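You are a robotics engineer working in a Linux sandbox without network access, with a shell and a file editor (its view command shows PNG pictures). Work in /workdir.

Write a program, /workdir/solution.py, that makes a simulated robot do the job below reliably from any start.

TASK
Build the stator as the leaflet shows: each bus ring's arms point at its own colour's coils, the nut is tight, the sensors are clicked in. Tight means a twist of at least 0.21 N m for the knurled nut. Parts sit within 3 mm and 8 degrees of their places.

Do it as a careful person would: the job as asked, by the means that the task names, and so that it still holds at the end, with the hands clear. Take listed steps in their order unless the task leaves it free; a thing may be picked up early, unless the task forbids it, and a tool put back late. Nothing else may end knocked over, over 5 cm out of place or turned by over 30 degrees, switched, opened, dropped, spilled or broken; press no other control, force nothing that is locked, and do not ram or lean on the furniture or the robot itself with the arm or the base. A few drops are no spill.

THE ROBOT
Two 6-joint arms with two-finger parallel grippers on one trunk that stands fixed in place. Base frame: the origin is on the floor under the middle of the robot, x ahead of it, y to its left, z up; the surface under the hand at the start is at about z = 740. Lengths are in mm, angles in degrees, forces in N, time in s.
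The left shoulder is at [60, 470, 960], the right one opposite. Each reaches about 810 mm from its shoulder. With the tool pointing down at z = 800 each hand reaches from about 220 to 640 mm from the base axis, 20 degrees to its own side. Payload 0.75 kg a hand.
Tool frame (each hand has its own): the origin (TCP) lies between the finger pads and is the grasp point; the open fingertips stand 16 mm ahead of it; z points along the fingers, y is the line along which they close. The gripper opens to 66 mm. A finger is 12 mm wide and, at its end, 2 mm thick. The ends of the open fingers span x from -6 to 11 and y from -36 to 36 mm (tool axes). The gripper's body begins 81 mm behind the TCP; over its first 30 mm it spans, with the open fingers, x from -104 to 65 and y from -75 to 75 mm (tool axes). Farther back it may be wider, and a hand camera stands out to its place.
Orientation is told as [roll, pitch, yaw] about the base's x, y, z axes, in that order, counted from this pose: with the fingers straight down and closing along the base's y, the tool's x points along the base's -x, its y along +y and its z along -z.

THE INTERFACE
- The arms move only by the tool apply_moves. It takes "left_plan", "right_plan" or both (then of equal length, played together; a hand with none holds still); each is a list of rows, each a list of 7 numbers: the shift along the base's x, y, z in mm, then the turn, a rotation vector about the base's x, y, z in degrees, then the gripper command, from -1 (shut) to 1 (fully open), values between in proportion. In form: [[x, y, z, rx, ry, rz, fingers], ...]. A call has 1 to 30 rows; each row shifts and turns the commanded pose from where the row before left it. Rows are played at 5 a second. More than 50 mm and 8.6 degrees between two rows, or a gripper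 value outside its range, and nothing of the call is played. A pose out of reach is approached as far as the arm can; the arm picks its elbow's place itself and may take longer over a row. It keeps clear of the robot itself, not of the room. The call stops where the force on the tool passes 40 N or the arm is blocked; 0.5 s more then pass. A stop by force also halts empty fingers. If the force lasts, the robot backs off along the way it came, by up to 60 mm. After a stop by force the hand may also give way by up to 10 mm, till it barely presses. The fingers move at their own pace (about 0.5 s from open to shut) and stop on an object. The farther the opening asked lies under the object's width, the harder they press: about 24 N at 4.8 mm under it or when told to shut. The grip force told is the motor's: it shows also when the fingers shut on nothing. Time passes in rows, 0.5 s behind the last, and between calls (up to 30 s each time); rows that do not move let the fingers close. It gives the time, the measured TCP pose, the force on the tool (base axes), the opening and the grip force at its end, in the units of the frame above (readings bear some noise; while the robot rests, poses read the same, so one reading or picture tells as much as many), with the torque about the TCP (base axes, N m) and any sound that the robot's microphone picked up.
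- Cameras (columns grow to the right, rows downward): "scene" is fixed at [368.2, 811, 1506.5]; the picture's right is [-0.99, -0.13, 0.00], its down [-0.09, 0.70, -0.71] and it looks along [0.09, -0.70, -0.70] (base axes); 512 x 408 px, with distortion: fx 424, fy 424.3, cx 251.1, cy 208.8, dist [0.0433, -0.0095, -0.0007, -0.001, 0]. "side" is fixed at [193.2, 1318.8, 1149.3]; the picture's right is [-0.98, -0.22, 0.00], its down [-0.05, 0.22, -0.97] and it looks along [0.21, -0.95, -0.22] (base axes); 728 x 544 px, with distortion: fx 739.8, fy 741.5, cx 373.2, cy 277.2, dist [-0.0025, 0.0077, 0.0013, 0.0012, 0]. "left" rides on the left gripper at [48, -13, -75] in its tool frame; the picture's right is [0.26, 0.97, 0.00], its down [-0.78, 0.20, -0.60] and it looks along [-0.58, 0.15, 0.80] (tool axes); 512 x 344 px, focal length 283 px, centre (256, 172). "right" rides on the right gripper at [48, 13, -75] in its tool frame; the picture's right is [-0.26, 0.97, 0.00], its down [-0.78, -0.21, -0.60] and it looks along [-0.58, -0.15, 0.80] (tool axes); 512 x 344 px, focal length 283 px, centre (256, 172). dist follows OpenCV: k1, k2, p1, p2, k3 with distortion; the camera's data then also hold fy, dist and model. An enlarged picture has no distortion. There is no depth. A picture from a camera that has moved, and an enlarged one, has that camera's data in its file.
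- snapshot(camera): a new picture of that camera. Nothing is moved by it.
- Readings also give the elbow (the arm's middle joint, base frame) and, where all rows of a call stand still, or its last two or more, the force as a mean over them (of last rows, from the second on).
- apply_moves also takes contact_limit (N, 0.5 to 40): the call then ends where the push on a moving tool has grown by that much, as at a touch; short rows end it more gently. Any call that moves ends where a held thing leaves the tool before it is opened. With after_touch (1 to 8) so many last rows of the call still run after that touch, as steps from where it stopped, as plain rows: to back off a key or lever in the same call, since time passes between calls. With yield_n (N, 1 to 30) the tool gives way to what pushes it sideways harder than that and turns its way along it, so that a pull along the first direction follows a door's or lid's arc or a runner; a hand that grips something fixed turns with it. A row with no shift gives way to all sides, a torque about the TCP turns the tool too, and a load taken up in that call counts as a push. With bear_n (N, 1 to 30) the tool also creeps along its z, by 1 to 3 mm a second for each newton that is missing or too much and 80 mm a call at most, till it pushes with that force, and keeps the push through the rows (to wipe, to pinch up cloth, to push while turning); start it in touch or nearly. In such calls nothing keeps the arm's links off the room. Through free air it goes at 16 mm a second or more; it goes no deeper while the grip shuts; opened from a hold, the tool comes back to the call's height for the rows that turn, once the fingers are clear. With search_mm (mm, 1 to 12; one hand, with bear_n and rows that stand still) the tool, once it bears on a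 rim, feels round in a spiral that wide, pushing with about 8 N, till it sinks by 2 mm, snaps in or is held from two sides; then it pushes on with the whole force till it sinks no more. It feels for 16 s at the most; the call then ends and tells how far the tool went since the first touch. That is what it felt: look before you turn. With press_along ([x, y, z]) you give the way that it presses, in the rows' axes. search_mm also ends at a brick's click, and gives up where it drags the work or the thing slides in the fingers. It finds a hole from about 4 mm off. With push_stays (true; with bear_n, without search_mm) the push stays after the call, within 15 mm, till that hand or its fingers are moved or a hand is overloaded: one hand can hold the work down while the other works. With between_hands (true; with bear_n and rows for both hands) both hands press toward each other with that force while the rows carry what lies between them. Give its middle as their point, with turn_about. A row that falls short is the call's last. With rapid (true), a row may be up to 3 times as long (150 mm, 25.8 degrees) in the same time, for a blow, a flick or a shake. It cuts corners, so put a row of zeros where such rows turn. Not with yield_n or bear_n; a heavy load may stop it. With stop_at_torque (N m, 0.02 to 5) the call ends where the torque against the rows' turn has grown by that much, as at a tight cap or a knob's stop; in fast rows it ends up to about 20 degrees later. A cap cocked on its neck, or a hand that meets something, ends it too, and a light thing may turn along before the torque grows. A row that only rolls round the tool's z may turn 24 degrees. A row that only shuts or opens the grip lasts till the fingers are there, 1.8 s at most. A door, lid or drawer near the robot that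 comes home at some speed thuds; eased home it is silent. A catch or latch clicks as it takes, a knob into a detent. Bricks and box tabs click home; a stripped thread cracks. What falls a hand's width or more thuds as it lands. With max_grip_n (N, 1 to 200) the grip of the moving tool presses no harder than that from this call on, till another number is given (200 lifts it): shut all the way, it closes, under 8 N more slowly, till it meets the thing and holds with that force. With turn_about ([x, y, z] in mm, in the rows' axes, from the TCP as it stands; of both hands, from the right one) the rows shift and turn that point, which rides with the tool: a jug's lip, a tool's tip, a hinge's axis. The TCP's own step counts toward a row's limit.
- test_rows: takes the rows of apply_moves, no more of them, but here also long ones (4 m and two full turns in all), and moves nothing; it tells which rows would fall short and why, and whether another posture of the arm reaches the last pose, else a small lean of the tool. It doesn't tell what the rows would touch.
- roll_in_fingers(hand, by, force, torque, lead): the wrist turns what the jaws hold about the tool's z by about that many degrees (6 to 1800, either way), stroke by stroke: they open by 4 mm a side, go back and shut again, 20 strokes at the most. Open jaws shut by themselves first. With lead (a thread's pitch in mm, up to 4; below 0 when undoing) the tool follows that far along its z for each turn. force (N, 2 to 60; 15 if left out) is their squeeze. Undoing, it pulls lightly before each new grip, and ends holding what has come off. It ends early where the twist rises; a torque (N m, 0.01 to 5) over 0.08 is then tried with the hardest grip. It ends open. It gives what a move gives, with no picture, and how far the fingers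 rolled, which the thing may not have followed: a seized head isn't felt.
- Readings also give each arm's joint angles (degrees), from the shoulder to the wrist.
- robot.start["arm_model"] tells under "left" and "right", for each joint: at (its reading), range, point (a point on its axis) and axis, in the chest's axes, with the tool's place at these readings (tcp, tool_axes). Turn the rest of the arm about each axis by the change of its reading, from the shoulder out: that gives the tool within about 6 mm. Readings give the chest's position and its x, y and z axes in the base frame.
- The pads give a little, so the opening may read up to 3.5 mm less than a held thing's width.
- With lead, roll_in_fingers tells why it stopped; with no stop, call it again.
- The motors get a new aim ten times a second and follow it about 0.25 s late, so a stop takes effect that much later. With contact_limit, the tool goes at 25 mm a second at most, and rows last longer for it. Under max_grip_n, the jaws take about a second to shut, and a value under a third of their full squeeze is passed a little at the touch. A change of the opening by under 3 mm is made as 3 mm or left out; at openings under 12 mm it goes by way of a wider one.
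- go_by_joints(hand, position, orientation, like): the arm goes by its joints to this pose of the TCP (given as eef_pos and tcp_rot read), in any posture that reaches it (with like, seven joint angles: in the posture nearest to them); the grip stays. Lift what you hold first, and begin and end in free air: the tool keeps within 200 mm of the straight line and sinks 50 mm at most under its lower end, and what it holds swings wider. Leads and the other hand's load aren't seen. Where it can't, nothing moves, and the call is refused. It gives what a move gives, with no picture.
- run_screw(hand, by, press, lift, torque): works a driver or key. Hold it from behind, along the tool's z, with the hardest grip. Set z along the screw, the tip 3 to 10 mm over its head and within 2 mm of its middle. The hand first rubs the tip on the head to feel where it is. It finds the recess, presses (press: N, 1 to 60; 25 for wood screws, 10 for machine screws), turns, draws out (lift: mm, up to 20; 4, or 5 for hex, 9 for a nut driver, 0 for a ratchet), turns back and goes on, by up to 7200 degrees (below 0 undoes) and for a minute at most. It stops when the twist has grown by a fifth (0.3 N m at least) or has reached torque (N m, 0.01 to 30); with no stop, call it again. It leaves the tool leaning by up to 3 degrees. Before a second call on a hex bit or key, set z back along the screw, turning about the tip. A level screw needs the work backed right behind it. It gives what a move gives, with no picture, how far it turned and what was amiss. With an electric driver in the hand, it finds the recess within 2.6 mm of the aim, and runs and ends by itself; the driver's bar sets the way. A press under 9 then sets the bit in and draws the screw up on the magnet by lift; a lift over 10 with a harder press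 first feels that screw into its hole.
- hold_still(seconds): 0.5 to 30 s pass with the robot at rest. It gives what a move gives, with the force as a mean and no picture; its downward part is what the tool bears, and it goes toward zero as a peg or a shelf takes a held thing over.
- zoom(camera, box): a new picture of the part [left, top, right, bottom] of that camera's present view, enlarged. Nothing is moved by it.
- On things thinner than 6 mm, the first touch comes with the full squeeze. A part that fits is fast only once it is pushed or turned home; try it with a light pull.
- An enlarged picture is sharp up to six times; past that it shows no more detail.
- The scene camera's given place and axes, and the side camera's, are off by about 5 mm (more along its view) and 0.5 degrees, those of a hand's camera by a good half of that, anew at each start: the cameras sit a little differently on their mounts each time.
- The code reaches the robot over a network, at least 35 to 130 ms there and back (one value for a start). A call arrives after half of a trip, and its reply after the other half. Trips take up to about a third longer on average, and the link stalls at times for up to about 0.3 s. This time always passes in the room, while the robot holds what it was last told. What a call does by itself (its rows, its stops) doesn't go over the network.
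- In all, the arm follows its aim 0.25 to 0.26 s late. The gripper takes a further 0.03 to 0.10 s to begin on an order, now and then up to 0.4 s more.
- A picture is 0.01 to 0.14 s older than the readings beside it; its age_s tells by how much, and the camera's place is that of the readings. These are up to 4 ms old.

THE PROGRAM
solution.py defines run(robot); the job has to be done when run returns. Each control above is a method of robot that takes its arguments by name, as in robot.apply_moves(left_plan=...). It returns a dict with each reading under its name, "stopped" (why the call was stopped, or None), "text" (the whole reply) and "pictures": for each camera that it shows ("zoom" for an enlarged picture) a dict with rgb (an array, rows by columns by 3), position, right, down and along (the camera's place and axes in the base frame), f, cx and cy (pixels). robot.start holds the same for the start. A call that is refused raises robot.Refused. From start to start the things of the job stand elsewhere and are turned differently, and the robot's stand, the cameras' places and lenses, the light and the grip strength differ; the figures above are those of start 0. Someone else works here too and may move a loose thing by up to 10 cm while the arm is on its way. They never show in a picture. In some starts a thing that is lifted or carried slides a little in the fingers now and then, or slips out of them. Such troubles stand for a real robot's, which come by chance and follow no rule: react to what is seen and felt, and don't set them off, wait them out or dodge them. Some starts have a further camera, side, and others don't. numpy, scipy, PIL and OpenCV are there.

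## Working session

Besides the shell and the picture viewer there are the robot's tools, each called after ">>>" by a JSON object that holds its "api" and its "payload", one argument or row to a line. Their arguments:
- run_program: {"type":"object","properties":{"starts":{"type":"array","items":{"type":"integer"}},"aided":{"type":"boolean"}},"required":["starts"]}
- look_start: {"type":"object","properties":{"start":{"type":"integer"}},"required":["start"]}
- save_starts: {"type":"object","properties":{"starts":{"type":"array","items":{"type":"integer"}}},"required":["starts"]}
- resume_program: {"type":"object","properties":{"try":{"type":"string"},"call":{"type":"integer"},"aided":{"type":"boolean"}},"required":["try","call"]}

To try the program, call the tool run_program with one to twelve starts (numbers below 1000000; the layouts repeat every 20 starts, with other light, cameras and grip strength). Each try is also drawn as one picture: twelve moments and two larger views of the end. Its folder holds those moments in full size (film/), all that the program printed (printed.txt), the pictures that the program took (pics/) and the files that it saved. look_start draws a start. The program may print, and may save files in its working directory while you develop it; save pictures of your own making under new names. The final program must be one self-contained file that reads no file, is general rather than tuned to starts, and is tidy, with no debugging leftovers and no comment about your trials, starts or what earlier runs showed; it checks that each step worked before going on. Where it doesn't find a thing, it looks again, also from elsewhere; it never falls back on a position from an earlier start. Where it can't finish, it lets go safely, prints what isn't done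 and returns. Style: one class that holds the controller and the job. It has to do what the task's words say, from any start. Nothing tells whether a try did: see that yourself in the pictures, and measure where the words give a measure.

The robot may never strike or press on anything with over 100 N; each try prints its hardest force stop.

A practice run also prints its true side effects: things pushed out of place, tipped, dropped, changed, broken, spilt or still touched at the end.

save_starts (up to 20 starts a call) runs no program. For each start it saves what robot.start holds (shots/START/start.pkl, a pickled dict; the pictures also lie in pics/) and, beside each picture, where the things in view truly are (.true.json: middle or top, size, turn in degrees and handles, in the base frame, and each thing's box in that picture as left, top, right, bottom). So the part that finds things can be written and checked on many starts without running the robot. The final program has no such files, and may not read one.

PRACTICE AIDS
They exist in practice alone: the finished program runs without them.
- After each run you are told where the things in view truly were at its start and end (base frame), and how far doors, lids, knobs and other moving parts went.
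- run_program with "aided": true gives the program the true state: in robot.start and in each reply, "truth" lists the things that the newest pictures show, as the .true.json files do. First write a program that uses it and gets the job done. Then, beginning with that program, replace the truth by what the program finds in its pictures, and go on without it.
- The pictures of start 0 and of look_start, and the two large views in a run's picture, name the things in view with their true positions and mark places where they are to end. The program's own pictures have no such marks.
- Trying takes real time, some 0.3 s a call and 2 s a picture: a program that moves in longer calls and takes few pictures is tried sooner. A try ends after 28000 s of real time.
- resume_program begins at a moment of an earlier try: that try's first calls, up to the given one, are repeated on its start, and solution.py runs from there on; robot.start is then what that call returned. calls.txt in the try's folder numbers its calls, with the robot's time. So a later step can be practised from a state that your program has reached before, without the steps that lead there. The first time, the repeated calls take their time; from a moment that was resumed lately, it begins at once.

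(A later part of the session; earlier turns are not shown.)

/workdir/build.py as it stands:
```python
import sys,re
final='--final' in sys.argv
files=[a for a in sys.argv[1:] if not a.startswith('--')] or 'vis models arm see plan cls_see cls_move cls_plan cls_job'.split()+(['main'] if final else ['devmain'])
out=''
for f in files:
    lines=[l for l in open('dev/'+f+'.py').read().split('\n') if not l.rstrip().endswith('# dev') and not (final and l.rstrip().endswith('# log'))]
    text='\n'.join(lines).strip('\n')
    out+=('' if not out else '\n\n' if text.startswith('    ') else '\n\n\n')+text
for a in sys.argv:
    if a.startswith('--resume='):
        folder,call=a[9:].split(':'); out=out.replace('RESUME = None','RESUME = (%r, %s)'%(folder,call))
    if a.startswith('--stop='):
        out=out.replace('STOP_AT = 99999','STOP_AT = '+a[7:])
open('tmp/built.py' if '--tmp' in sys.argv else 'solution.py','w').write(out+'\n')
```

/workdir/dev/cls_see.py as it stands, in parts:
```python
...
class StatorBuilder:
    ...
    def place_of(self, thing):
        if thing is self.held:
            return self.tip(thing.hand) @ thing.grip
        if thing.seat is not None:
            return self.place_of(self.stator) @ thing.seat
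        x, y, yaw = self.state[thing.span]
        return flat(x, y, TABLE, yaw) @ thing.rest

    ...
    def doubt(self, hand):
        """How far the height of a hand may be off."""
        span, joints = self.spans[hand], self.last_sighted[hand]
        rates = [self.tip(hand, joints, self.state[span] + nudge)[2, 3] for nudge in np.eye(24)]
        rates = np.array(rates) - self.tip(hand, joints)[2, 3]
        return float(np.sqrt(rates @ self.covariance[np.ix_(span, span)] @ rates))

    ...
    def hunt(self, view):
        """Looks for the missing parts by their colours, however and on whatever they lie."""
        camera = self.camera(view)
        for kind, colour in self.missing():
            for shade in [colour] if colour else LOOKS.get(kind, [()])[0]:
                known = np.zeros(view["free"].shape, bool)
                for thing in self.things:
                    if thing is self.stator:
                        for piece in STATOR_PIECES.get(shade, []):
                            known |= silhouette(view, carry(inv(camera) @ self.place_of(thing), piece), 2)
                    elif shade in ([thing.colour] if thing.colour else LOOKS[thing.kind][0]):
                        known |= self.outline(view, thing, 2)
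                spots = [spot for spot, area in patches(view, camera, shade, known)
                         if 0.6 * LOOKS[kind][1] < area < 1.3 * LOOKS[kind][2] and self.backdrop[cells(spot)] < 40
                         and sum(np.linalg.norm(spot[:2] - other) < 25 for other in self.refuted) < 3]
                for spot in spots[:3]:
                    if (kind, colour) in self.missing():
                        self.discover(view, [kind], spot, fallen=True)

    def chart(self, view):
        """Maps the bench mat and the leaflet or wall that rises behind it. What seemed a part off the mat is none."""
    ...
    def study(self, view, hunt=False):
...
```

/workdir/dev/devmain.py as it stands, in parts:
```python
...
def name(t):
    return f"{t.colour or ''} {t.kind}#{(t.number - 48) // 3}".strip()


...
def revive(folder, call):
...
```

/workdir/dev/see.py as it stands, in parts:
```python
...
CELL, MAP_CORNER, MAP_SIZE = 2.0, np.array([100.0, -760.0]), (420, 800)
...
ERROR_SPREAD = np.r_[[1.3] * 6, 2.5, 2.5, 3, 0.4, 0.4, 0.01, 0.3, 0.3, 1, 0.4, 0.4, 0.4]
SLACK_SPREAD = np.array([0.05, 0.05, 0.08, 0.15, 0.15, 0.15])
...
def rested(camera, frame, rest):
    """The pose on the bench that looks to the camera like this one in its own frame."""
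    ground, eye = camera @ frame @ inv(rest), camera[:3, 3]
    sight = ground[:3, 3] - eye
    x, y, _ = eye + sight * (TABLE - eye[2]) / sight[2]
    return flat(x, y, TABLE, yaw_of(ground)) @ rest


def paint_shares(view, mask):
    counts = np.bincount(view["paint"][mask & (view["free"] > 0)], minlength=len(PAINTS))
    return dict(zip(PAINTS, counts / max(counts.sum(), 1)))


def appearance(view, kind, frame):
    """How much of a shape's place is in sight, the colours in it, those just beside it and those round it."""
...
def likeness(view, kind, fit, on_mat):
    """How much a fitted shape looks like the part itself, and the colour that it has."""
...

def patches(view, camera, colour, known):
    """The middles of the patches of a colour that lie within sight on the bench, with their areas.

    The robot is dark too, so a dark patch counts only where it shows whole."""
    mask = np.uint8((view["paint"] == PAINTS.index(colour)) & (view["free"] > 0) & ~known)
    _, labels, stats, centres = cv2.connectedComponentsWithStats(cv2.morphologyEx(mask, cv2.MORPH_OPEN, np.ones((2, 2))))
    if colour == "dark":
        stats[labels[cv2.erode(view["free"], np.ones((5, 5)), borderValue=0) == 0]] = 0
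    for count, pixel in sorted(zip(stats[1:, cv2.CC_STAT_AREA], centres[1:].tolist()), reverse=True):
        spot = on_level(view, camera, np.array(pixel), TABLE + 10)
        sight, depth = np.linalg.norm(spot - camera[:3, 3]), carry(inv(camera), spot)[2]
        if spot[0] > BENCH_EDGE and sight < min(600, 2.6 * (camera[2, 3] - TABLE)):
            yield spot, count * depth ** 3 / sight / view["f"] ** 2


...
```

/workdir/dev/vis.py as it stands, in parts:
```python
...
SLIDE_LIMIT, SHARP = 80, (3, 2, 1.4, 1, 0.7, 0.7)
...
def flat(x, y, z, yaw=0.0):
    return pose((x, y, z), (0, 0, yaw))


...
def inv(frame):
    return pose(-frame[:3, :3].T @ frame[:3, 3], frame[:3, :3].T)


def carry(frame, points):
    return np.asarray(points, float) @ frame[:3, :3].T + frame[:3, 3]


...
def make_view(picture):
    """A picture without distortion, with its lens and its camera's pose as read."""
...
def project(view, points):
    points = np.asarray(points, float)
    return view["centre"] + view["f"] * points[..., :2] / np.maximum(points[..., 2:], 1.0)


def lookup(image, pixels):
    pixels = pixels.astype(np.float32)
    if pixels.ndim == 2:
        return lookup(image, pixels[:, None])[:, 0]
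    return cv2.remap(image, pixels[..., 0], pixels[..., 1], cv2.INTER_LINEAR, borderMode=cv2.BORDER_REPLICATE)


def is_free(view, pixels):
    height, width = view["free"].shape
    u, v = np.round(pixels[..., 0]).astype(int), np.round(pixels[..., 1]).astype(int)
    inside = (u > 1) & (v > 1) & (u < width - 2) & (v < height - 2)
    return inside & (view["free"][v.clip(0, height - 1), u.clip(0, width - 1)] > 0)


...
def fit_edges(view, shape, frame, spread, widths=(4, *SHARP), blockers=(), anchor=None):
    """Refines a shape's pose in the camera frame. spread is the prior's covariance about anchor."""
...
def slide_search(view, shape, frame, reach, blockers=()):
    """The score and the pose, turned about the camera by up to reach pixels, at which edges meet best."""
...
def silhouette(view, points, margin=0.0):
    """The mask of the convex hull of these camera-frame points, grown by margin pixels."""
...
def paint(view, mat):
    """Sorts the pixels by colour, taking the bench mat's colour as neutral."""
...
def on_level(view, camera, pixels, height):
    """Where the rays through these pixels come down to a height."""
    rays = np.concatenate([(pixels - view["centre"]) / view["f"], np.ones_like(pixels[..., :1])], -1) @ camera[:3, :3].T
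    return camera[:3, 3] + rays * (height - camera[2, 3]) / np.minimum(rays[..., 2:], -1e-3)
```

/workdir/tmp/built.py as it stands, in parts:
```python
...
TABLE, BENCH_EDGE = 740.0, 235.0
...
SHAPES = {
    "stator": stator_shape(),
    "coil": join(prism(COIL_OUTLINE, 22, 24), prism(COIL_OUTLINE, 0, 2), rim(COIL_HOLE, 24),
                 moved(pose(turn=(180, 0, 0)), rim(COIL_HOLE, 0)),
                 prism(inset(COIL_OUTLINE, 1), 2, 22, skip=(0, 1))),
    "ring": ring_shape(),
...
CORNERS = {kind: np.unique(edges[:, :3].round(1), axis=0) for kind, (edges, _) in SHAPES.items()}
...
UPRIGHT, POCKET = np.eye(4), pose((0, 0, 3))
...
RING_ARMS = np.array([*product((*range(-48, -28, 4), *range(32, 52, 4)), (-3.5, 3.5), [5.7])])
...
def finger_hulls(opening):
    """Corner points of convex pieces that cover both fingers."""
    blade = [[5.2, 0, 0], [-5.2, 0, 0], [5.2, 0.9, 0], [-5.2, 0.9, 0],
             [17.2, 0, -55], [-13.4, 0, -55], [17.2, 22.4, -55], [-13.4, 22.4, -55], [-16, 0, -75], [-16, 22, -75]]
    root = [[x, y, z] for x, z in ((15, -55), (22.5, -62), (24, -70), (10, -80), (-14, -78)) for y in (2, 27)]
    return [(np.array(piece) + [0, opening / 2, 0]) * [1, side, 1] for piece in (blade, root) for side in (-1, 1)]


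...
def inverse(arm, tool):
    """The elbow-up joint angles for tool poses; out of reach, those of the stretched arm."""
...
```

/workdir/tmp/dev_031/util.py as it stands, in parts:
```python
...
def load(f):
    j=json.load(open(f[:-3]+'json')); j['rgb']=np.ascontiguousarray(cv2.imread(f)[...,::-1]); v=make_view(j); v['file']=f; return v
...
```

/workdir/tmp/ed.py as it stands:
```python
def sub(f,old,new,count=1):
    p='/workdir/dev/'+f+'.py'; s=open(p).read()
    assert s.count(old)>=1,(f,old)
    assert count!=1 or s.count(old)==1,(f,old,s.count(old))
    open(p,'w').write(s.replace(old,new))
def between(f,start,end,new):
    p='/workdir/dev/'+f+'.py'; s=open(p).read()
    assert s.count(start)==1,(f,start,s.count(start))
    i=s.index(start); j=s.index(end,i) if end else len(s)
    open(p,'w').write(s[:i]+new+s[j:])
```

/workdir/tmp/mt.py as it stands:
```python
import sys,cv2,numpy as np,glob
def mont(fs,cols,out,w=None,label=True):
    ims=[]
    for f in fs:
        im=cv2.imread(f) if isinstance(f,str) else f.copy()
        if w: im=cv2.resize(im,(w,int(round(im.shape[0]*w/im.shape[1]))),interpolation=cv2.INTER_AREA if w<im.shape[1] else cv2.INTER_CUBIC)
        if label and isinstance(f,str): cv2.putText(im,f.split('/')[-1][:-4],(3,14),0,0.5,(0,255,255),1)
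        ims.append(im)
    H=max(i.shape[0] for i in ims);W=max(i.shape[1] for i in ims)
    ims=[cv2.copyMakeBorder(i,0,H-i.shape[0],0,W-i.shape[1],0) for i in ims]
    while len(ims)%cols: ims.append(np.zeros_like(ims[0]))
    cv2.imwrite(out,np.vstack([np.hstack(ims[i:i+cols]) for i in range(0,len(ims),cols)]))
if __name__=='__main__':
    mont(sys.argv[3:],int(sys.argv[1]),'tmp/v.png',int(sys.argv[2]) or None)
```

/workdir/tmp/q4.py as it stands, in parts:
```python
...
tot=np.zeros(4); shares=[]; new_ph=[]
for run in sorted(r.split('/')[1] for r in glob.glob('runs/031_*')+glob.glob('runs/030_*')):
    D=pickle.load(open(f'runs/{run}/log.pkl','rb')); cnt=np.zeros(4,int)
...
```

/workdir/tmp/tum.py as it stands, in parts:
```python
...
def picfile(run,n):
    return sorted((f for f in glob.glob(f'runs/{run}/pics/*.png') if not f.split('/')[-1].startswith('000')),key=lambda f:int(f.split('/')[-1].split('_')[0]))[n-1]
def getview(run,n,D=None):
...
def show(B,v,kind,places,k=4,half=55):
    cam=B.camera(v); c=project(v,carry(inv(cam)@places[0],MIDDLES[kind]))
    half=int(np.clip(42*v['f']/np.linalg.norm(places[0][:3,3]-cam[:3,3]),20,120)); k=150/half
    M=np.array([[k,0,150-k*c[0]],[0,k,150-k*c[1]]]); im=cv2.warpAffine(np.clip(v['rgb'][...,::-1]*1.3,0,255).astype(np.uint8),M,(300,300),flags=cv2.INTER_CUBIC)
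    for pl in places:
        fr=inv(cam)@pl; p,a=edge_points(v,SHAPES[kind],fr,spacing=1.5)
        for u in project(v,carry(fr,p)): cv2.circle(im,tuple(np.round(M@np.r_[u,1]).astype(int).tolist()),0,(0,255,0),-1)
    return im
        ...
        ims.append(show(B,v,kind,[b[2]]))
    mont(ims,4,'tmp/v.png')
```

```bash
cd /workdir; cat tmp/resurvey.py; cat tmp/mapv.py | head -20
```

```text
from tum import *
import sys,io,contextlib
def one(run):
    D=pickle.load(open(f'runs/{run}/log.pkl','rb')); B=revive(run,min(D['moments'])); old=[(t.kind,t.colour,B.place_of(t)) for t in B.things]
    n0=B.pics; B.things=[];B.stator=None;B.state=np.zeros(48);B.covariance=np.diag(np.tile(np.r_[ERROR_SPREAD, SLACK_SPREAD], 2) ** 2)
    B.mat_votes, B.pale_votes = np.zeros(MAP_SIZE), np.zeros(MAP_SIZE); B.backdrop=np.zeros(MAP_SIZE,np.float32); B.reply={'clock':0}
    t0=time.time(); out=io.StringIO()
    with contextlib.redirect_stdout(out):
      for e in [e for e in D['log'] if e['what']=='view' and e['n']<=n0]:
        f=picfile(run,e['n']); j=json.load(open(f[:-3]+'json')); j['rgb']=np.ascontiguousarray(cv2.imread(f)[...,::-1]); v=make_view(j); h=e['hand']
        v.update(hand=h,opening=e['opening'],seen=[],n=e['n'],joints=inverse(B.arms[h],v['pose']@inv(B.told[h])))
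        B.chart(B.study(v,hunt=e['n']>8))
        if e['n']>=8 and not B.missing(): break
    new=[(t.kind,t.colour,B.place_of(t),t.match) for t in B.things]
    d=lambda k,c,p,L:min([apart(k,p,x[2]) for x in L if x[:2]==(k,c)],default=99)
    print(run,'views',e['n'],'/',n0,'missing',B.missing(),'%.0fs'%(time.time()-t0),'| new:',[(k,c,p[:3,3].round().tolist(),round(m,2),round(d(k,c,p,old))) for k,c,p,m in new if d(k,c,p,old)>5],'| gone:',[(k,c,p[:3,3].round().tolist()) for k,c,p in old if d(k,c,p,new)>5],flush=True)
    open('tmp/rs_'+run+'.txt','w').write(out.getvalue())
for r in sys.argv[1:]: one(r)
import sys; sys.path.insert(0,'/workdir'); sys.path.insert(0,'/workdir/tmp')
from built import *
COL={'red':(0,0,255),'yellow':(0,220,255),'blue':(255,80,0),None:(255,255,255)}
def px(p): return (int(round((760-p[1])/CELL*1.2)) ,int(round((860-p[0])/CELL*1.2)))
def mapimg(B,extra=()):
    im=np.zeros((int(740/2*1.2),int(1400/2*1.2),3),np.uint8)
    v,u=np.mgrid[:im.shape[0],:im.shape[1]]
    P=np.dstack([860-v*CELL/1.2,760-u*CELL/1.2]); c=cells(P)
    H=B.heights()
    im[B.bench[c]]=(70,90,70); h=H[c]; im[h>0]=np.clip(90+h[h>0,None]*1.2,0,255)
    for t in B.things:
        pl=B.place_of(t); pts=carry(pl,CORNERS[t.kind])
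        cv2.polylines(im,[cv2.convexHull(np.array([px(p) for p in pts]))],True,COL[t.colour],1)
        cv2.putText(im,str((t.number-48)//3),px(pl[:3,3]+[20,0,0]),0,0.35,(255,255,255))
    for h in HANDS:
        for r in (590,690): cv2.circle(im,px(B.arms[h][0]),int(r/2*1.2),(120,120,0),1)
    for pts,col in extra:
        for p in pts: cv2.circle(im,px(p),1,col,-1)
    return im
```

```bash
cd /workdir; sed -i 's/B.backdrop=np.zeros(MAP_SIZE,np.float32);/B.backdrop=np.zeros(MAP_SIZE,np.float32); B.bench=np.zeros(MAP_SIZE,bool);/' tmp/resurvey.py; export OMP_NUM_THREADS=1 OPENBLAS_NUM_THREADS=1; (python3 tmp/resurvey.py $(ls runs | grep ^031) > tmp/o1.txt 2>&1 &  python3 tmp/resurvey.py $(ls runs | grep ^030) > tmp/o2.txt 2>&1; wait); cut -c1-330 tmp/o1.txt tmp/o2.txt
```

```text
031_start77 views 10 / 10 missing [('sensor', None)] 34s | new: [] | gone: [('holder', None, [562.0, -98.0, 740.0]), ('sensor', None, [574.0, -162.0, 745.0])]
031_start78 views 10 / 10 missing [] 13s | new: [] | gone: []
031_start80 views 8 / 8 missing [] 10s | new: [] | gone: []
031_start81 views 10 / 10 missing [] 17s | new: [('sensor', None, [674.0, -197.0, 745.0], 0.72, 11)] | gone: [('sensor', None, [652.0, -172.0, 745.0])]
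031_start82 views 9 / 9 missing [] 14s | new: [] | gone: []
031_start83 views 9 / 9 missing [] 14s | new: [('sensor', None, [398.0, -179.0, 745.0], 0.51, 11)] | gone: [('sensor', None, [379.0, -206.0, 745.0])]
031_start84 views 10 / 10 missing [] 12s | new: [] | gone: [('holder', None, [506.0, -160.0, 740.0])]
031_start85 views 9 / 9 missing [] 13s | new: [] | gone: [('sensor', None, [567.0, -167.0, 747.0])]
031_start86 views 16 / 16 missing [('nut', None)] 19s | new: [] | gone: []
031_start87 views 9 / 9 missing [] 12s | new: [] | gone: []
031_start88 views 16 / 16 missing [('coil', 'blue')] 17s | new: [] | gone: []
031_start89 views 9 / 9 missing [('sensor', None)] 17s | new: [] | gone: [('holder', None, [233.0, 25.0, 740.0]), ('sensor', None, [729.0, -214.0, 745.0])]
030_start47 views 9 / 9 missing [] 16s | new: [('sensor', None, [464.0, 689.0, 769.0], 0.65, 21)] | gone: [('sensor', None, [456.0, 699.0, 753.0])]
030_start51 views 12 / 12 missing [] 15s | new: [] | gone: []
030_start66 views 8 / 8 missing [] 11s | new: [('sensor', None, [594.0, -340.0, 745.0], 0.75, 11)] | gone: [('sensor', None, [610.0, -310.0, 745.0])]
030_start67 views 9 / 9 missing [] 12s | new: [] | gone: []
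030_start68 views 8 / 8 missing [] 10s | new: [('sensor', None, [555.0, -251.0, 745.0], 0.65, 23)] | gone: [('holder', None, [570.0, -308.0, 740.0]), ('sensor', None, [561.0, -249.0, 740.0])]
030_start69 views 9 / 9 missing [] 12s | new: [] | gone: [('holder', None, [232.0, 31.0, 740.0])]
030_start72 views 8 / 8 missing [] 13s | new: [('coil', 'yellow', [335.0, -169.0, 740.0], 0.82, 20), ('sensor', None, [408.0, -371.0, 745.0], 0.51, 11)] | gone: [('coil', 'yellow', [340.0, -164.0, 740.0]), ('sensor', None, [412.0, -404.0, 745.0])]
030_start73 views 12 / 12 missing [('sensor', None)] 42s | new: [('sensor', None, [322.0, 5.0, 747.0], 0.0, 14)] | gone: [('holder', None, [552.0, -111.0, 740.0]), ('sensor', None, [382.0, 389.0, 785.0]), ('sensor', None, [323.0, 3.0, 735.0])]
030_start75 views 9 / 9 missing [] 11s | new: [] | gone: []
030_start76 views 9 / 9 missing [] 13s | new: [] | gone: []
030_start77 views 9 / 9 missing [] 14s | new: [('sensor', None, [651.0, -81.0, 745.0], 0.73, 93)] | gone: [('sensor', None, [567.0, 9.0, 747.0])]
030_start78 views 10 / 10 missing [] 9s | new: [] | gone: []
```

```bash
cd /workdir/tmp; cat > e46.py <<'E'
from ed import *
sub('see','''def patches(view, camera, colour, known):
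    """The middles of the patches of a colour that lie within sight on the bench, with their areas.

    The robot is dark too, so a dark patch counts only where it shows whole."""
''','''def patches(view, camera, colour, known, whole=False):
    """The middles and areas of a colour's patches on the bench; if asked, only of those that nothing cuts off."""
''')
sub('see','''    if colour == "dark":
''','''    if whole:
''')
sub('cls_see','''patches(view, camera, shade, known)
''','''patches(view, camera, shade, known, whole=shade == "dark")
''')
E
python3 e46.py; cd ..; python3 build.py --tmp; grep -n "nut" runs/031_start86/out.txt | cut -c1-210 | grep -v "missing" | head -12; grep "view" runs/031_start86/out.txt | head -17 | cut -c1-70; echo; grep -n "blue" runs/031_start88/out.txt | cut -c1-210 | grep -v missing | head -12;  grep "view" runs/031_start88/out.txt | head -17 | cut -c1-70
```

```text
5:  26.0     discover 1 [304. 143.] coil yellow 0.82 ring yellow -0.17 nut yellow -0.26
11:  26.0     discover 2 [506. 293.] coil yellow 0.82 ring yellow -0.16 nut yellow -0.14
15:  26.0     discover 3 [ 351. -174.] coil yellow 0.73 ring yellow -0.12 nut yellow -0.13
16:  26.0     discover 3 [299. -97.] coil yellow 0.80 ring yellow -0.01 nut yellow 0.03
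105: 151.2     discover 30 [ 625. -156.] nut yellow 0.62
439: 792.8     discover 97 [ 629. -162.] coil yellow 0.14 ring yellow -0.35 nut yellow 0.72
441: 792.8     discover 97 [ 628. -161.] nut yellow 0.72
443: 792.8 HOP nut#25 [ 629. -161.  740.] right cost 1.60 grasp 91 32 46 tilt 20 -> (array([340., -40., 740.]), 'up 1.0')
444: 799.1     sight 98 nut#25 0.77 99 [-2.2  1.  -0.7  0.3 -0.4  3.1] 5
446: 802.6     shut right nut#25 32 31.0 [ 0.8 -0.3  1.2 -0.1  0.1 -0.3]
447: 807.5     grip 99 nut#25 0.78 87 [ 0.7  0.2  1.1  0.1 -1.2  0.2]
449: 810.5     down nut#25 1 [-0.4 -0.1  1.3 -0.1  0.2 -0.1]
  26.0   view 1 left tip [294.1  52.3 947.6] seen 6 missing [('coil', 
  26.0   view 2 left tip [415.  259.8 947. ] seen 6 missing [('coil', 
  26.0   view 3 left tip [297.   49.8 947.5] seen 9 missing [('coil', 
  26.0   view 4 left tip [523.4 346.6 942.6] seen 5 missing [('coil', 
  26.0   view 5 right tip [ 411.6 -268.3  943.5] seen 6 missing [('coi
  26.0   view 6 right tip [ 289.2 -239.5  946. ] seen 9 missing [('nut
  26.0   view 7 right tip [ 451.  -582.   940.8] seen 0 missing [('nut
  26.0   view 8 right tip [ 411.7 -271.6  946.5] seen 7 missing [('nut
  42.4   view 9 left tip [310.6 537.1 939.4] seen 1 missing [('nut', N
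  45.7   view 10 left tip [356.3 300.8 941.8] seen 5 missing [('nut', 
  49.3   view 11 left tip [548.9 467.9 941.1] seen 3 missing [('nut', 
  52.7   view 12 left tip [466.2 580.7 938.9] seen 0 missing [('nut', 
  57.7   view 13 left tip [303.1  45.1 939.7] seen 5 missing [('nut', 
  61.0   view 14 left tip [241.4 285.2 939.1] seen 7 missing [('nut', 
  66.2   view 15 right tip [ 551.6 -469.3  938.4] seen 2 missing [('nu
  69.3   view 16 right tip [ 286.8 -601.8  938.4] seen 0 missing [('nu
  75.7   view 17 left tip [296.9 140.4 793.8] seen 3 missing [('nut', 

7:  27.2     discover 1 [542. -98.] coil blue 0.82 ring blue -0.01
8:  27.2     discover 1 [603. 195.] coil blue 0.34 ring blue 0.85
16:  27.2     discover 2 [458. 420.] coil blue 0.81 ring blue -0.25
23:  27.2     discover 4 [344. 471.] coil blue 0.82 ring blue 0.03
35:  27.2     discover 6 [ 323. -345.] coil blue 0.90 ring blue -0.14
67: 101.8     discover 19 [ 545. -119.] coil blue 0.65
127: 203.2     discover 31 [528. -97.] coil blue 0.66
134: 211.2     discover 32 [528. -97.] coil blue 0.64
257: 444.4 HOP blue coil#16 [350. 463. 740.] left cost 0.00 grasp 5 42 56 tilt 0 -> ('seat', array([-16.,  61.,  14.]))
258: 448.9     sight 57 blue coil#16 0.75 216 [-1.2 -1.6  0.   0.2  0.2  1.1] 10
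260: 453.4     shut left blue coil#16 42 41.1 [ 1.1 -1.1  0.4  0.4  0.  -0.1]
261: 459.6     grip 58 blue coil#16 0.59 245 [ 0.2 -1.7 -0.6 -2.2  0.6 -0.3]
  27.2   view 1 left tip [311.8  50.  943.9] seen 6 missing [('coil', 
  27.2   view 2 left tip [428.1 264.7 942. ] seen 9 missing [('coil', 
  27.2   view 3 left tip [309.4  48.1 942.3] seen 9 missing [('coil', 
  27.2   view 4 left tip [538.3 352.5 945.6] seen 6 missing [('coil', 
  27.2   view 5 right tip [ 439.8 -262.2  936.4] seen 6 missing [('coi
  27.2   view 6 right tip [ 316.6 -233.3  934. ] seen 10 missing [('co
  27.2   view 7 right tip [ 476.8 -585.1  944.5] seen 0 missing [('coi
  27.2   view 8 right tip [ 436.6 -262.   931.8] seen 5 missing [('coi
  43.4   view 9 left tip [310.6 537.3 939.1] seen 1 missing [('coil', 
  46.8   view 10 left tip [353.4 302.1 940.1] seen 5 missing [('coil',
  50.7   view 11 left tip [550.5 468.2 939. ] seen 4 missing [('coil',
  54.3   view 12 left tip [464.8 577.7 938.9] seen 0 missing [('coil',
  59.7   view 13 left tip [303.   46.8 937.5] seen 5 missing [('coil',
  63.9   view 14 left tip [229.3 175.6 938.8] seen 7 missing [('coil',
  69.4   view 15 right tip [ 547.9 -469.9  939.5] seen 2 missing [('co
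  72.5   view 16 right tip [ 284.5 -601.   940.2] seen 0 missing [('co
  83.1   view 17 left tip [465.8 204.9 793.7] seen 2 missing [('coil',
```

```bash
cd /workdir; cat > tmp/q5.py <<'E'
from tum import *
ims=[]
for run,spot,kind in (('031_start86',(629,-161,748),'nut'),('031_start88',(519,-97,752),'coil')):
    D=pickle.load(open(f'runs/{run}/log.pkl','rb'))
    for e in [e for e in D['log'] if e['what']=='view' and e['n']<=16]:
        B,v=getview(run,e['n'],D); s=carry(inv(e['camera']),spot); p=project(v,s)
        listed=[np.round(pl[:2,3]).tolist() for k,c,pl,*_ in e['things'] if k==kind and np.linalg.norm(pl[:2,3]-spot[:2])<45]
        inside=0<p[0]<512 and 0<p[1]<344 and s[2]>0
        print(run,e['n'],p.round() if inside else '-',bool(is_free(v,p)) if inside else '',round(np.linalg.norm(s)),listed)
        if inside and len(ims)<12:
            im=v['rgb'][...,::-1].copy(); cv2.circle(im,tuple(p.astype(int).tolist()),25,(255,0,255),1); cv2.putText(im,f"{run[-2:]} {e['n']}",(5,20),0,0.7,(0,255,255),2); ims.append(cv2.resize(im,(384,258)))
mont(ims,3,'tmp/v.png')
E
python3 tmp/q5.py
```

```text
031_start86 1 -  502 []
031_start86 2 -  558 []
031_start86 3 -  507 []
031_start86 4 -  580 []
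031_start86 5 [303. 296.] True 389 []
031_start86 6 -  462 []
031_start86 7 -  544 []
031_start86 8 [458. 227.] False 382 []
031_start86 9 -  813 []
031_start86 10 -  606 []
031_start86 11 -  703 []
031_start86 12 -  802 []
031_start86 13 [493. 246.] False 499 []
031_start86 14 -  671 []
031_start86 15 [451. 285.] False 433 []
031_start86 16 -  630 []
031_start88 1 [128. 278.] True 396 [[532.0, -92.0]]
031_start88 2 -  481 [[534.0, -92.0]]
031_start88 3 [289. 296.] True 401 [[533.0, -92.0]]
031_start88 4 -  533 [[533.0, -92.0]]
031_start88 5 [418. 214.] False 335 []
031_start88 6 [442. 240.] False 374 []
031_start88 7 -  558 []
031_start88 8 [510.  70.] False 322 []
031_start88 9 -  718 []
031_start88 10 -  513 []
031_start88 11 -  638 []
031_start88 12 -  724 []
031_start88 13 [426. 211.] False 401 []
031_start88 14 [ 76. 240.] False 517 []
031_start88 15 -  471 []
031_start88 16 -  625 []
```

View /workdir/tmp/v.png

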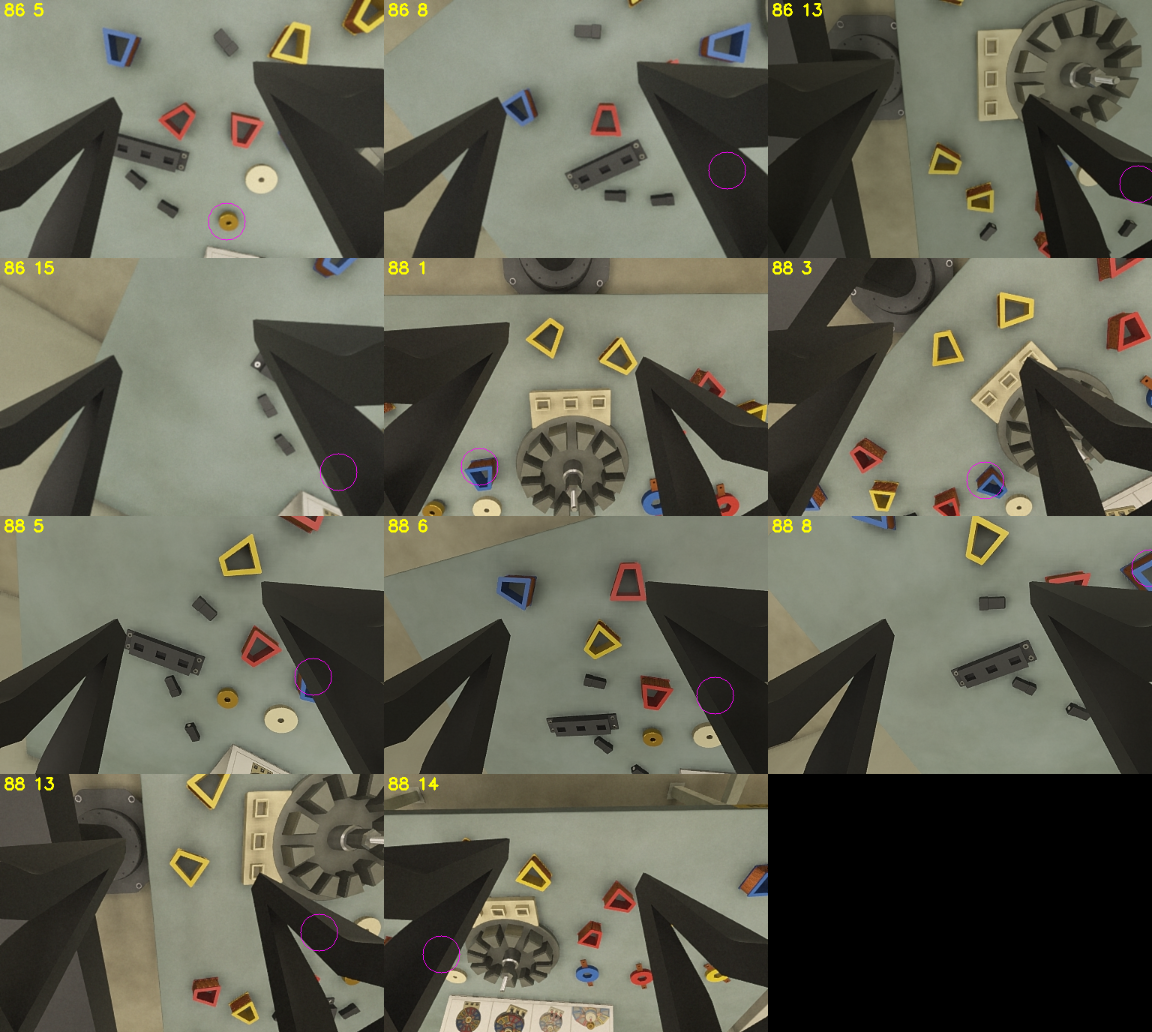

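```bash
cd /workdir; cat > tmp/q6.py <<'E'
from tum import *
B,v=getview('031_start86',5)
m=np.zeros(v['free'].shape,np.uint8); cv2.circle(m,(303,295),11,1,-1); print({k:round(float(x),2) for k,x in paint_shares(v,m>0).items()})
e=[e for e in pickle.load(open('runs/031_start86/log.pkl','rb'))['log'] if e['what']=='view' and e['n']==5][0]
r=np.log((np.median(v['image'][m>0],0)+4)/(e['mat']+4)); print(r[0]-r[1],r[2]-r[1],e['mat'])
print([(s.round(),round(a)) for s,a in patches(v,e['camera'],'yellow',np.zeros(m.shape,bool))])
R={'nut':[],'copper':[],'yellow':[]}
for run in sorted(r.split('/')[1] for r in glob.glob('runs/031_*')+glob.glob('runs/030_*')):
    D=pickle.load(open(f'runs/{run}/log.pkl','rb')); out=[]
    files=sorted((f for f in glob.glob(f'runs/{run}/pics/*.png') if not f.split('/')[-1].startswith('000')),key=lambda f:int(f.split('/')[-1].split('_')[0]))
    for e in D['log']:
        if e['what']!='view': continue
        S=[(k,p) for k,c,p,seen,seat,held in e['things'] if (k=='nut' or (k=='ring' and e['n']<9)) and seen and not seat and not held]
        if not S: continue
        f=files[e['n']-1]; j=json.load(open(f[:-3]+'json')); j['rgb']=np.ascontiguousarray(cv2.imread(f)[...,::-1]); v=make_view(j)
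        for hull in finger_hulls(e['opening']): v['free'][silhouette(v,carry(inv(e['mount']),hull),4)]=0
        v['paint']=paint(v,e['mat'])
        for k,p in S:
            fr=inv(e['camera'])@p; shown,ins,_,_=appearance(v,k,fr)
            if shown>0.7:
                if k=='nut':
                    m=silhouette(v,carry(fr,CORNERS[k]))&(v['free']>0); col=np.median(v['image'][m],0)
                else:
                    px_=project(v,carry(fr,RING_ARMS)); ok=is_free(v,px_)
                    if ok.sum()<8: continue
                    col=np.median(lookup(v['image'],px_)[ok],0)
                r=np.log((col+4)/(e['mat']+4))
                R['nut' if k=='nut' else 'copper'].append((r[0]-r[1],r[2]-r[1],(r[0]-r[1])/-(r[2]-r[1]),ins['yellow'],ins['copper']))
for k in ('nut','copper'): print(k,len(R[k]),np.percentile(R[k],[0,2,10,50,90,98,100],axis=0).round(2).T.tolist())
E
python3 tmp/q6.py
```

```text
{'other': 0.0, 'mat': 0.0, 'red': 0.0, 'yellow': 1.0, 'blue': 0.0, 'copper': 0.0, 'pale': 0.0, 'dark': 0.0}
0.27642345 -0.9528876 [153.1 158.7 141.2]
[(array([ 345., -163.,  750.]), 1222), (array([295., -91., 750.]), 672), (array([ 626., -159.,  750.]), 724), (array([ 314., -108.,  750.]), 48), (array([ 300., -115.,  750.]), 11), (array([ 294., -114.,  750.]), 8), (array([ 284., -114.,  750.]), 6)]
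nut 304 [[-0.03, 0.16, 0.2, 0.25, 0.29, 0.31, 0.33], [-1.04, -0.98, -0.93, -0.79, -0.58, -0.4, -0.35], [-0.05, 0.25, 0.28, 0.33, 0.38, 0.44, 0.52], [0.51, 0.65, 0.84, 0.89, 0.94, 0.96, 1.0], [0.0, 0.0, 0.0, 0.0, 0.02, 0.04, 0.05]]
copper 91 [[0.32, 0.36, 0.45, 0.53, 0.56, 0.58, 0.59], [-0.56, -0.52, -0.51, -0.47, -0.41, -0.34, -0.33], [0.84, 0.96, 1.03, 1.13, 1.23, 1.3, 1.39], [0.0, 0.0, 0.0, 0.0, 0.9, 0.93, 0.94], [0.0, 0.0, 0.0, 0.02, 0.06, 0.07, 0.07]]
```

```bash
cd /workdir; sed -n 1,40p runs/031_start86/out.txt | cut -c1-150 | grep -A12 "view 4"; cat > tmp/q7.py <<'E'
from tum import *
B,v=getview('031_start86',5)
kind='nut'; spot=np.array([626,-159,750.]); ims=[]
camera=B.camera(v); shape=SHAPES[kind]
pixel=project(v,carry(inv(camera),spot)); reach=14*v['f']/np.linalg.norm(spot-camera[:3,3]); print(pixel,reach,B.doubt('right'),camera[:3,3])
rest=UPRIGHT
x,y,_=on_level(v,camera,pixel,TABLE+0.7*14)
s,frame=slide_search(v,shape,inv(camera)@flat(x,y,TABLE,0),reach)
for h in (1,3,10):
    fit=fit_edges(v,shape,inv(camera)@rested(camera,frame,rest),np.diag(np.square([6,6,h,0.7,0.7,10])),SHARP)
    print(s,fit['match'],fit['count'],likeness(v,kind,fit,True),(camera@fit['pose'])[:3,3],appearance(v,kind,fit['pose']))
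    ims.append(show(B,v,kind,[camera@fit['pose']]))
mont(ims,3,'tmp/v.png')
E
python3 tmp/q7.py
```

```text
  26.0   view 4 left tip [523.4 346.6 942.6] seen 5 missing [('coil', 'red'), ('coil', 'blue'), ('nut', None), ('sensor', None)]
  26.0     discover 5 [ 501. -267.] coil red 0.50 ring red -0.27
  26.0     discover 5 [ 426. -371.] coil blue 0.37 ring blue -0.42
  26.0     discover 5 [ 565. -294.] holder dark 0.85
  26.0     pocket 5 -36 0.92 {'mat': 0.19, 'dark': 0.81}
  26.0     pocket 5 0 0.90 {'mat': 0.08, 'dark': 0.92}
  26.0     pocket 5 36 0.88 {'mat': 0.11, 'dark': 0.89}
  26.0   view 5 right tip [ 411.6 -268.3  943.5] seen 6 missing [('coil', 'blue'), ('nut', None), ('sensor', None)]
  26.0     discover 6 [ 485. -279.] coil red 0.83
  26.0     pocket 6 -36 0.66 {'mat': 1.0}
  26.0     pocket 6 0 0.76 {'mat': 0.97}
  26.0     pocket 6 36 0.69 {'mat': 1.0}
  26.0     discover 6 [ 413. -382.] coil blue 0.85 ring blue -0.07
[304.9 295.5] 10.25496202740884 2.095862602089636 [ 398.1 -259.4 1044.8]
0.5713408788045248 0.7329407388679465 96 (np.float64(0.7329407388679465), 'yellow') [ 624.7 -160.5  739.6] (np.float64(1.0738605171399973), {'other': np.float64(0.14469453376205788), 'mat': np.float64(0.0), 'red': np.float64(0.0), 'yellow': np.float64(0.8456591639871383), 'blue': np.float64(0.0), 'copper': np.float64(0.0), 'pale': np.float64(0.0), 'dark': np.float64(0.00964630225080386)}, {'other': np.float64(0.0), 'mat': np.float64(1.0), 'red': np.float64(0.0), 'yellow': np.float64(0.0), 'blue': np.float64(0.0), 'copper': np.float64(0.0), 'pale': np.float64(0.0), 'dark': np.float64(0.0)}, {'other': np.float64(0.0), 'mat': np.float64(1.0), 'red': np.float64(0.0), 'yellow': np.float64(0.0), 'blue': np.float64(0.0), 'copper': np.float64(0.0), 'pale': np.float64(0.0), 'dark':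 np.float64(0.0)})
0.5713408788045248 0.7448344303481607 96 (np.float64(0.7448344303481607), 'yellow') [ 625.9 -160.   738.1] (np.float64(1.0757528984025237), {'other': np.float64(0.13776337115072934), 'mat': np.float64(0.0), 'red': np.float64(0.0), 'yellow': np.float64(0.8525121555915721), 'blue': np.float64(0.0), 'copper': np.float64(0.0), 'pale': np.float64(0.0), 'dark': np.float64(0.009724473257698542)}, {'other': np.float64(0.0), 'mat': np.float64(1.0), 'red': np.float64(0.0), 'yellow': np.float64(0.0), 'blue': np.float64(0.0), 'copper': np.float64(0.0), 'pale': np.float64(0.0), 'dark': np.float64(0.0)}, {'other': np.float64(0.0), 'mat': np.float64(1.0), 'red': np.float64(0.0), 'yellow': np.float64(0.0), 'blue': np.float64(0.0), 'copper': np.float64(0.0), 'pale': np.float64(0.0), 'dark': np.float64(0.0)})
0.5713408788045248 0.7531212222551732 96 (np.float64(0.7531212222551732), 'yellow') [ 627.2 -159.4  736.4] (np.float64(1.0734357889706554), {'other': np.float64(0.12479474548440066), 'mat': np.float64(0.0016420361247947454), 'red': np.float64(0.0), 'yellow': np.float64(0.8637110016420362), 'blue': np.float64(0.0), 'copper': np.float64(0.0), 'pale': np.float64(0.0), 'dark': np.float64(0.009852216748768473)}, {'other': np.float64(0.0), 'mat': np.float64(1.0), 'red': np.float64(0.0), 'yellow': np.float64(0.0), 'blue': np.float64(0.0), 'copper': np.float64(0.0), 'pale': np.float64(0.0), 'dark': np.float64(0.0)}, {'other': np.float64(0.0), 'mat': np.float64(1.0), 'red': np.float64(0.0), 'yellow': np.float64(0.0), 'blue': np.float64(0.0), 'copper': np.float64(0.0), 'pale': np.float64(0.0), 'dark': np.float64(0.0)})
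```

View /workdir/tmp/v.png

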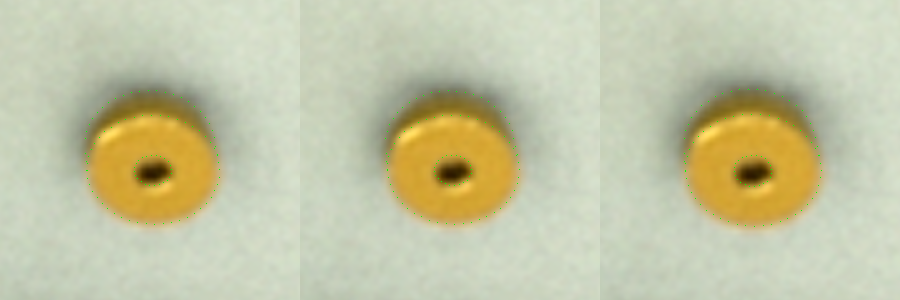

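```bash
cd /workdir; cat > tmp/q8.py <<'E'
from tum import *
run='031_start86'
D=pickle.load(open(f'runs/{run}/log.pkl','rb')); B=revive(run,min(D['moments']))
B.things=[];B.stator=None;B.state=np.zeros(48);B.covariance=np.diag(np.tile(np.r_[ERROR_SPREAD, SLACK_SPREAD], 2) ** 2)
B.mat_votes, B.pale_votes = np.zeros(MAP_SIZE), np.zeros(MAP_SIZE); B.backdrop=np.zeros(MAP_SIZE,np.float32); B.bench=np.zeros(MAP_SIZE,bool); B.reply={'clock':0}
def note(what,*a):
    if what=='sight' and a[0]['n'] in(5,6): print('sight',a[0]['n'],name(a[1]),'%.2f'%a[2]['match'],a[2]['count'],a[3],'%.0f'%a[4],'cam',B.camera(a[0])[:3,3],'doubt %.1f'%B.doubt('right'))
    if what=='discover' and a[0]['n'] in(5,6): print('disc',a[0]['n'],a[1],[(f[0],round(f[1],2)) for f in a[2]])
B.note=note
for e in [e for e in D['log'] if e['what']=='view' and e['n']<=6]:
    f=picfile(run,e['n']); j=json.load(open(f[:-3]+'json')); j['rgb']=np.ascontiguousarray(cv2.imread(f)[...,::-1]); v=make_view(j); h=e['hand']
    v.update(hand=h,opening=e['opening'],seen=[],n=e['n'],joints=inverse(B.arms[h],v['pose']@inv(B.told[h])))
    B.chart(B.study(v))
    print(e['n'],[(name(t),B.place_of(t)[:2,3].round().tolist()) for t in B.things if B.place_of(t)[1,3]<-50])
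E
python3 tmp/q8.py | tail -42 | cut -c1-250
```

```text
1 [('washer#5', [532.0, -139.0])]
2 [('washer#5', [539.0, -134.0])]
3 [('washer#5', [539.0, -136.0]), ('red coil#9', [469.0, -189.0]), ('yellow coil#10', [345.0, -168.0]), ('yellow coil#11', [292.0, -96.0]), ('blue coil#12', [461.0, -113.0]), ('sensor#13', [354.0, -262.0])]
4 [('washer#5', [538.0, -136.0]), ('red coil#9', [469.0, -189.0]), ('yellow coil#10', [345.0, -168.0]), ('yellow coil#11', [291.0, -95.0]), ('blue coil#12', [461.0, -113.0]), ('sensor#13', [353.0, -262.0])]
sight 5 washer#5 0.81 95 [15.5 14.9  2.1  0.6 -2.3 -0.6] 4 cam [ 402.3 -251.1 1040.2] doubt 11.7
sight 5 red coil#9 0.87 124 [-1.8  1.1 -1.3  0.7  0.7  0.5] 1 cam [ 398.  -259.9 1044.8] doubt 4.5
sight 5 yellow coil#10 0.84 117 [-0.1  1.5  0.5  2.3  0.2 -0.6] 6 cam [ 398.7 -261.3 1046.1] doubt 2.8
sight 5 sensor#13 0.54 46 [-3.1 -1.6 -0.   0.   0.6  0. ] 5 cam [ 396.4 -254.3 1048.6] doubt 1.7
disc 5 [ 501.3 -267.3  750. ] [('coil', np.float64(0.51)), ('ring', np.float64(-0.28))]
sight 5 red coil#16 0.54 123 [ 0.5 -0.8  3.7  1.2  0.2  0.1] 5 cam [ 395.3 -255.6 1045.9] doubt 1.6
disc 5 [ 646.8 -140.2  750. ] [('coil', np.float64(0.21)), ('ring', np.float64(-0.63)), ('nut', np.float64(-0.44))]
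disc 5 [ 426.5 -370.8  750. ] [('coil', np.float64(0.38)), ('ring', np.float64(-0.43))]
disc 5 [ 719.9 -124.4  750. ] [('washer', 0.0)]
disc 5 [ 565.  -293.5  750. ] [('holder', np.float64(0.85))]
sight 5 holder#17 0.85 167 [-0.2 -0.6 -1.3 -0.1 -0.1  0.1] 1 cam [ 398.4 -259.7 1043.9] doubt 1.5
disc 5 [ 618.2 -306.6  750. ] [('sensor', np.float64(-0.23))]
disc 5 [ 656.7 -243.3  750. ] [('sensor', np.float64(0.16))]
disc 5 [ 425.3 -366.1  750. ] [('sensor', np.float64(-0.24))]
disc 5 [ 499.3 -265.3  750. ] [('sensor', np.float64(-0.02))]
disc 5 [ 771.8 -361.5  750. ] [('sensor', 0.0)]
disc 5 [ 426.4 -343.7  750. ] [('sensor', np.float64(-0.13))]
5 [('washer#5', [539.0, -135.0]), ('red coil#9', [470.0, -188.0]), ('yellow coil#10', [346.0, -167.0]), ('yellow coil#11', [293.0, -95.0]), ('blue coil#12', [462.0, -113.0]), ('sensor#13', [355.0, -261.0]), ('red coil#16', [484.0, -277.0]), ('holder#
sight 6 washer#5 0.85 54 [-0.7  2.2  0.1 -0.   0.1  0.2] 1 cam [ 283.4 -221.4 1042.7] doubt 1.7
sight 6 red coil#9 0.81 93 [-1.7 -0.3 -2.7  0.2 -0.6  0.3] 6 cam [ 282.7 -222.2 1042.2] doubt 1.7
sight 6 yellow coil#11 0.80 107 [-0.4 -1.5 -2.6 -2.   0.4  0.6] 13 cam [ 280.6 -221.9 1043.7] doubt 1.6
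sight 6 sensor#13 0.74 42 [-0.4 -0.7 -0.3  0.4  0.1  0.3] 2 cam [ 282.4 -219.6 1047.6] doubt 1.4
sight 6 red coil#16 0.53 108 [-0.3  1.8  0.  -0.2  0.1 -0. ] 6 cam [ 281.6 -219.4 1047. ] doubt 1.3
disc 6 [ 485.  -278.9  752. ] [('coil', np.float64(0.83))]
sight 6 red coil#18 0.83 97 [-0.6 -0.2  1.  -0.2 -0.1 -0. ] 1 cam [ 281.5 -219.5 1047.6] doubt 1.3
sight 6 holder#17 0.68 212 [ 0.5  1.7  2.2 -0.3  0.5 -0.2] 4 cam [ 281.7 -220.3 1047. ] doubt 1.3
disc 6 [ 613.5 -157.1  750. ] [('coil', np.float64(0.19))]
disc 6 [ 413.5 -382.5  750. ] [('coil', np.float64(0.85)), ('ring', np.float64(-0.07))]
sight 6 blue coil#19 0.85 111 [-0.1  0.3 -0.3  0.9  0.1 -0. ] 3 cam [ 282.7 -222.2 1046.3] doubt 1.2
disc 6 [ 520.2 -500.8  750. ] [('sensor', np.float64(0.08))]
disc 6 [ 400.  -362.5  750. ] [('sensor', np.float64(-0.18))]
disc 6 [ 588.3 -318.6  750. ] [('sensor', np.float64(0.84))]
sight 6 sensor#20 0.83 25 [ 0.1  0.  -0.1 -0.5  0.1  0.2] 0 cam [ 282.9 -222.7 1046.8] doubt 1.2
6 [('washer#5', [539.0, -134.0]), ('red coil#9', [470.0, -188.0]), ('yellow coil#10', [345.0, -166.0]), ('yellow coil#11', [292.0, -94.0]), ('blue coil#12', [461.0, -112.0]), ('sensor#13', [354.0, -261.0]), ('holder#17', [546.0, -317.0]), ('red coil#
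```

```bash
cd /workdir; python3 build.py; cp -r dev tmp/dev_032
```

```text
(no output)
```

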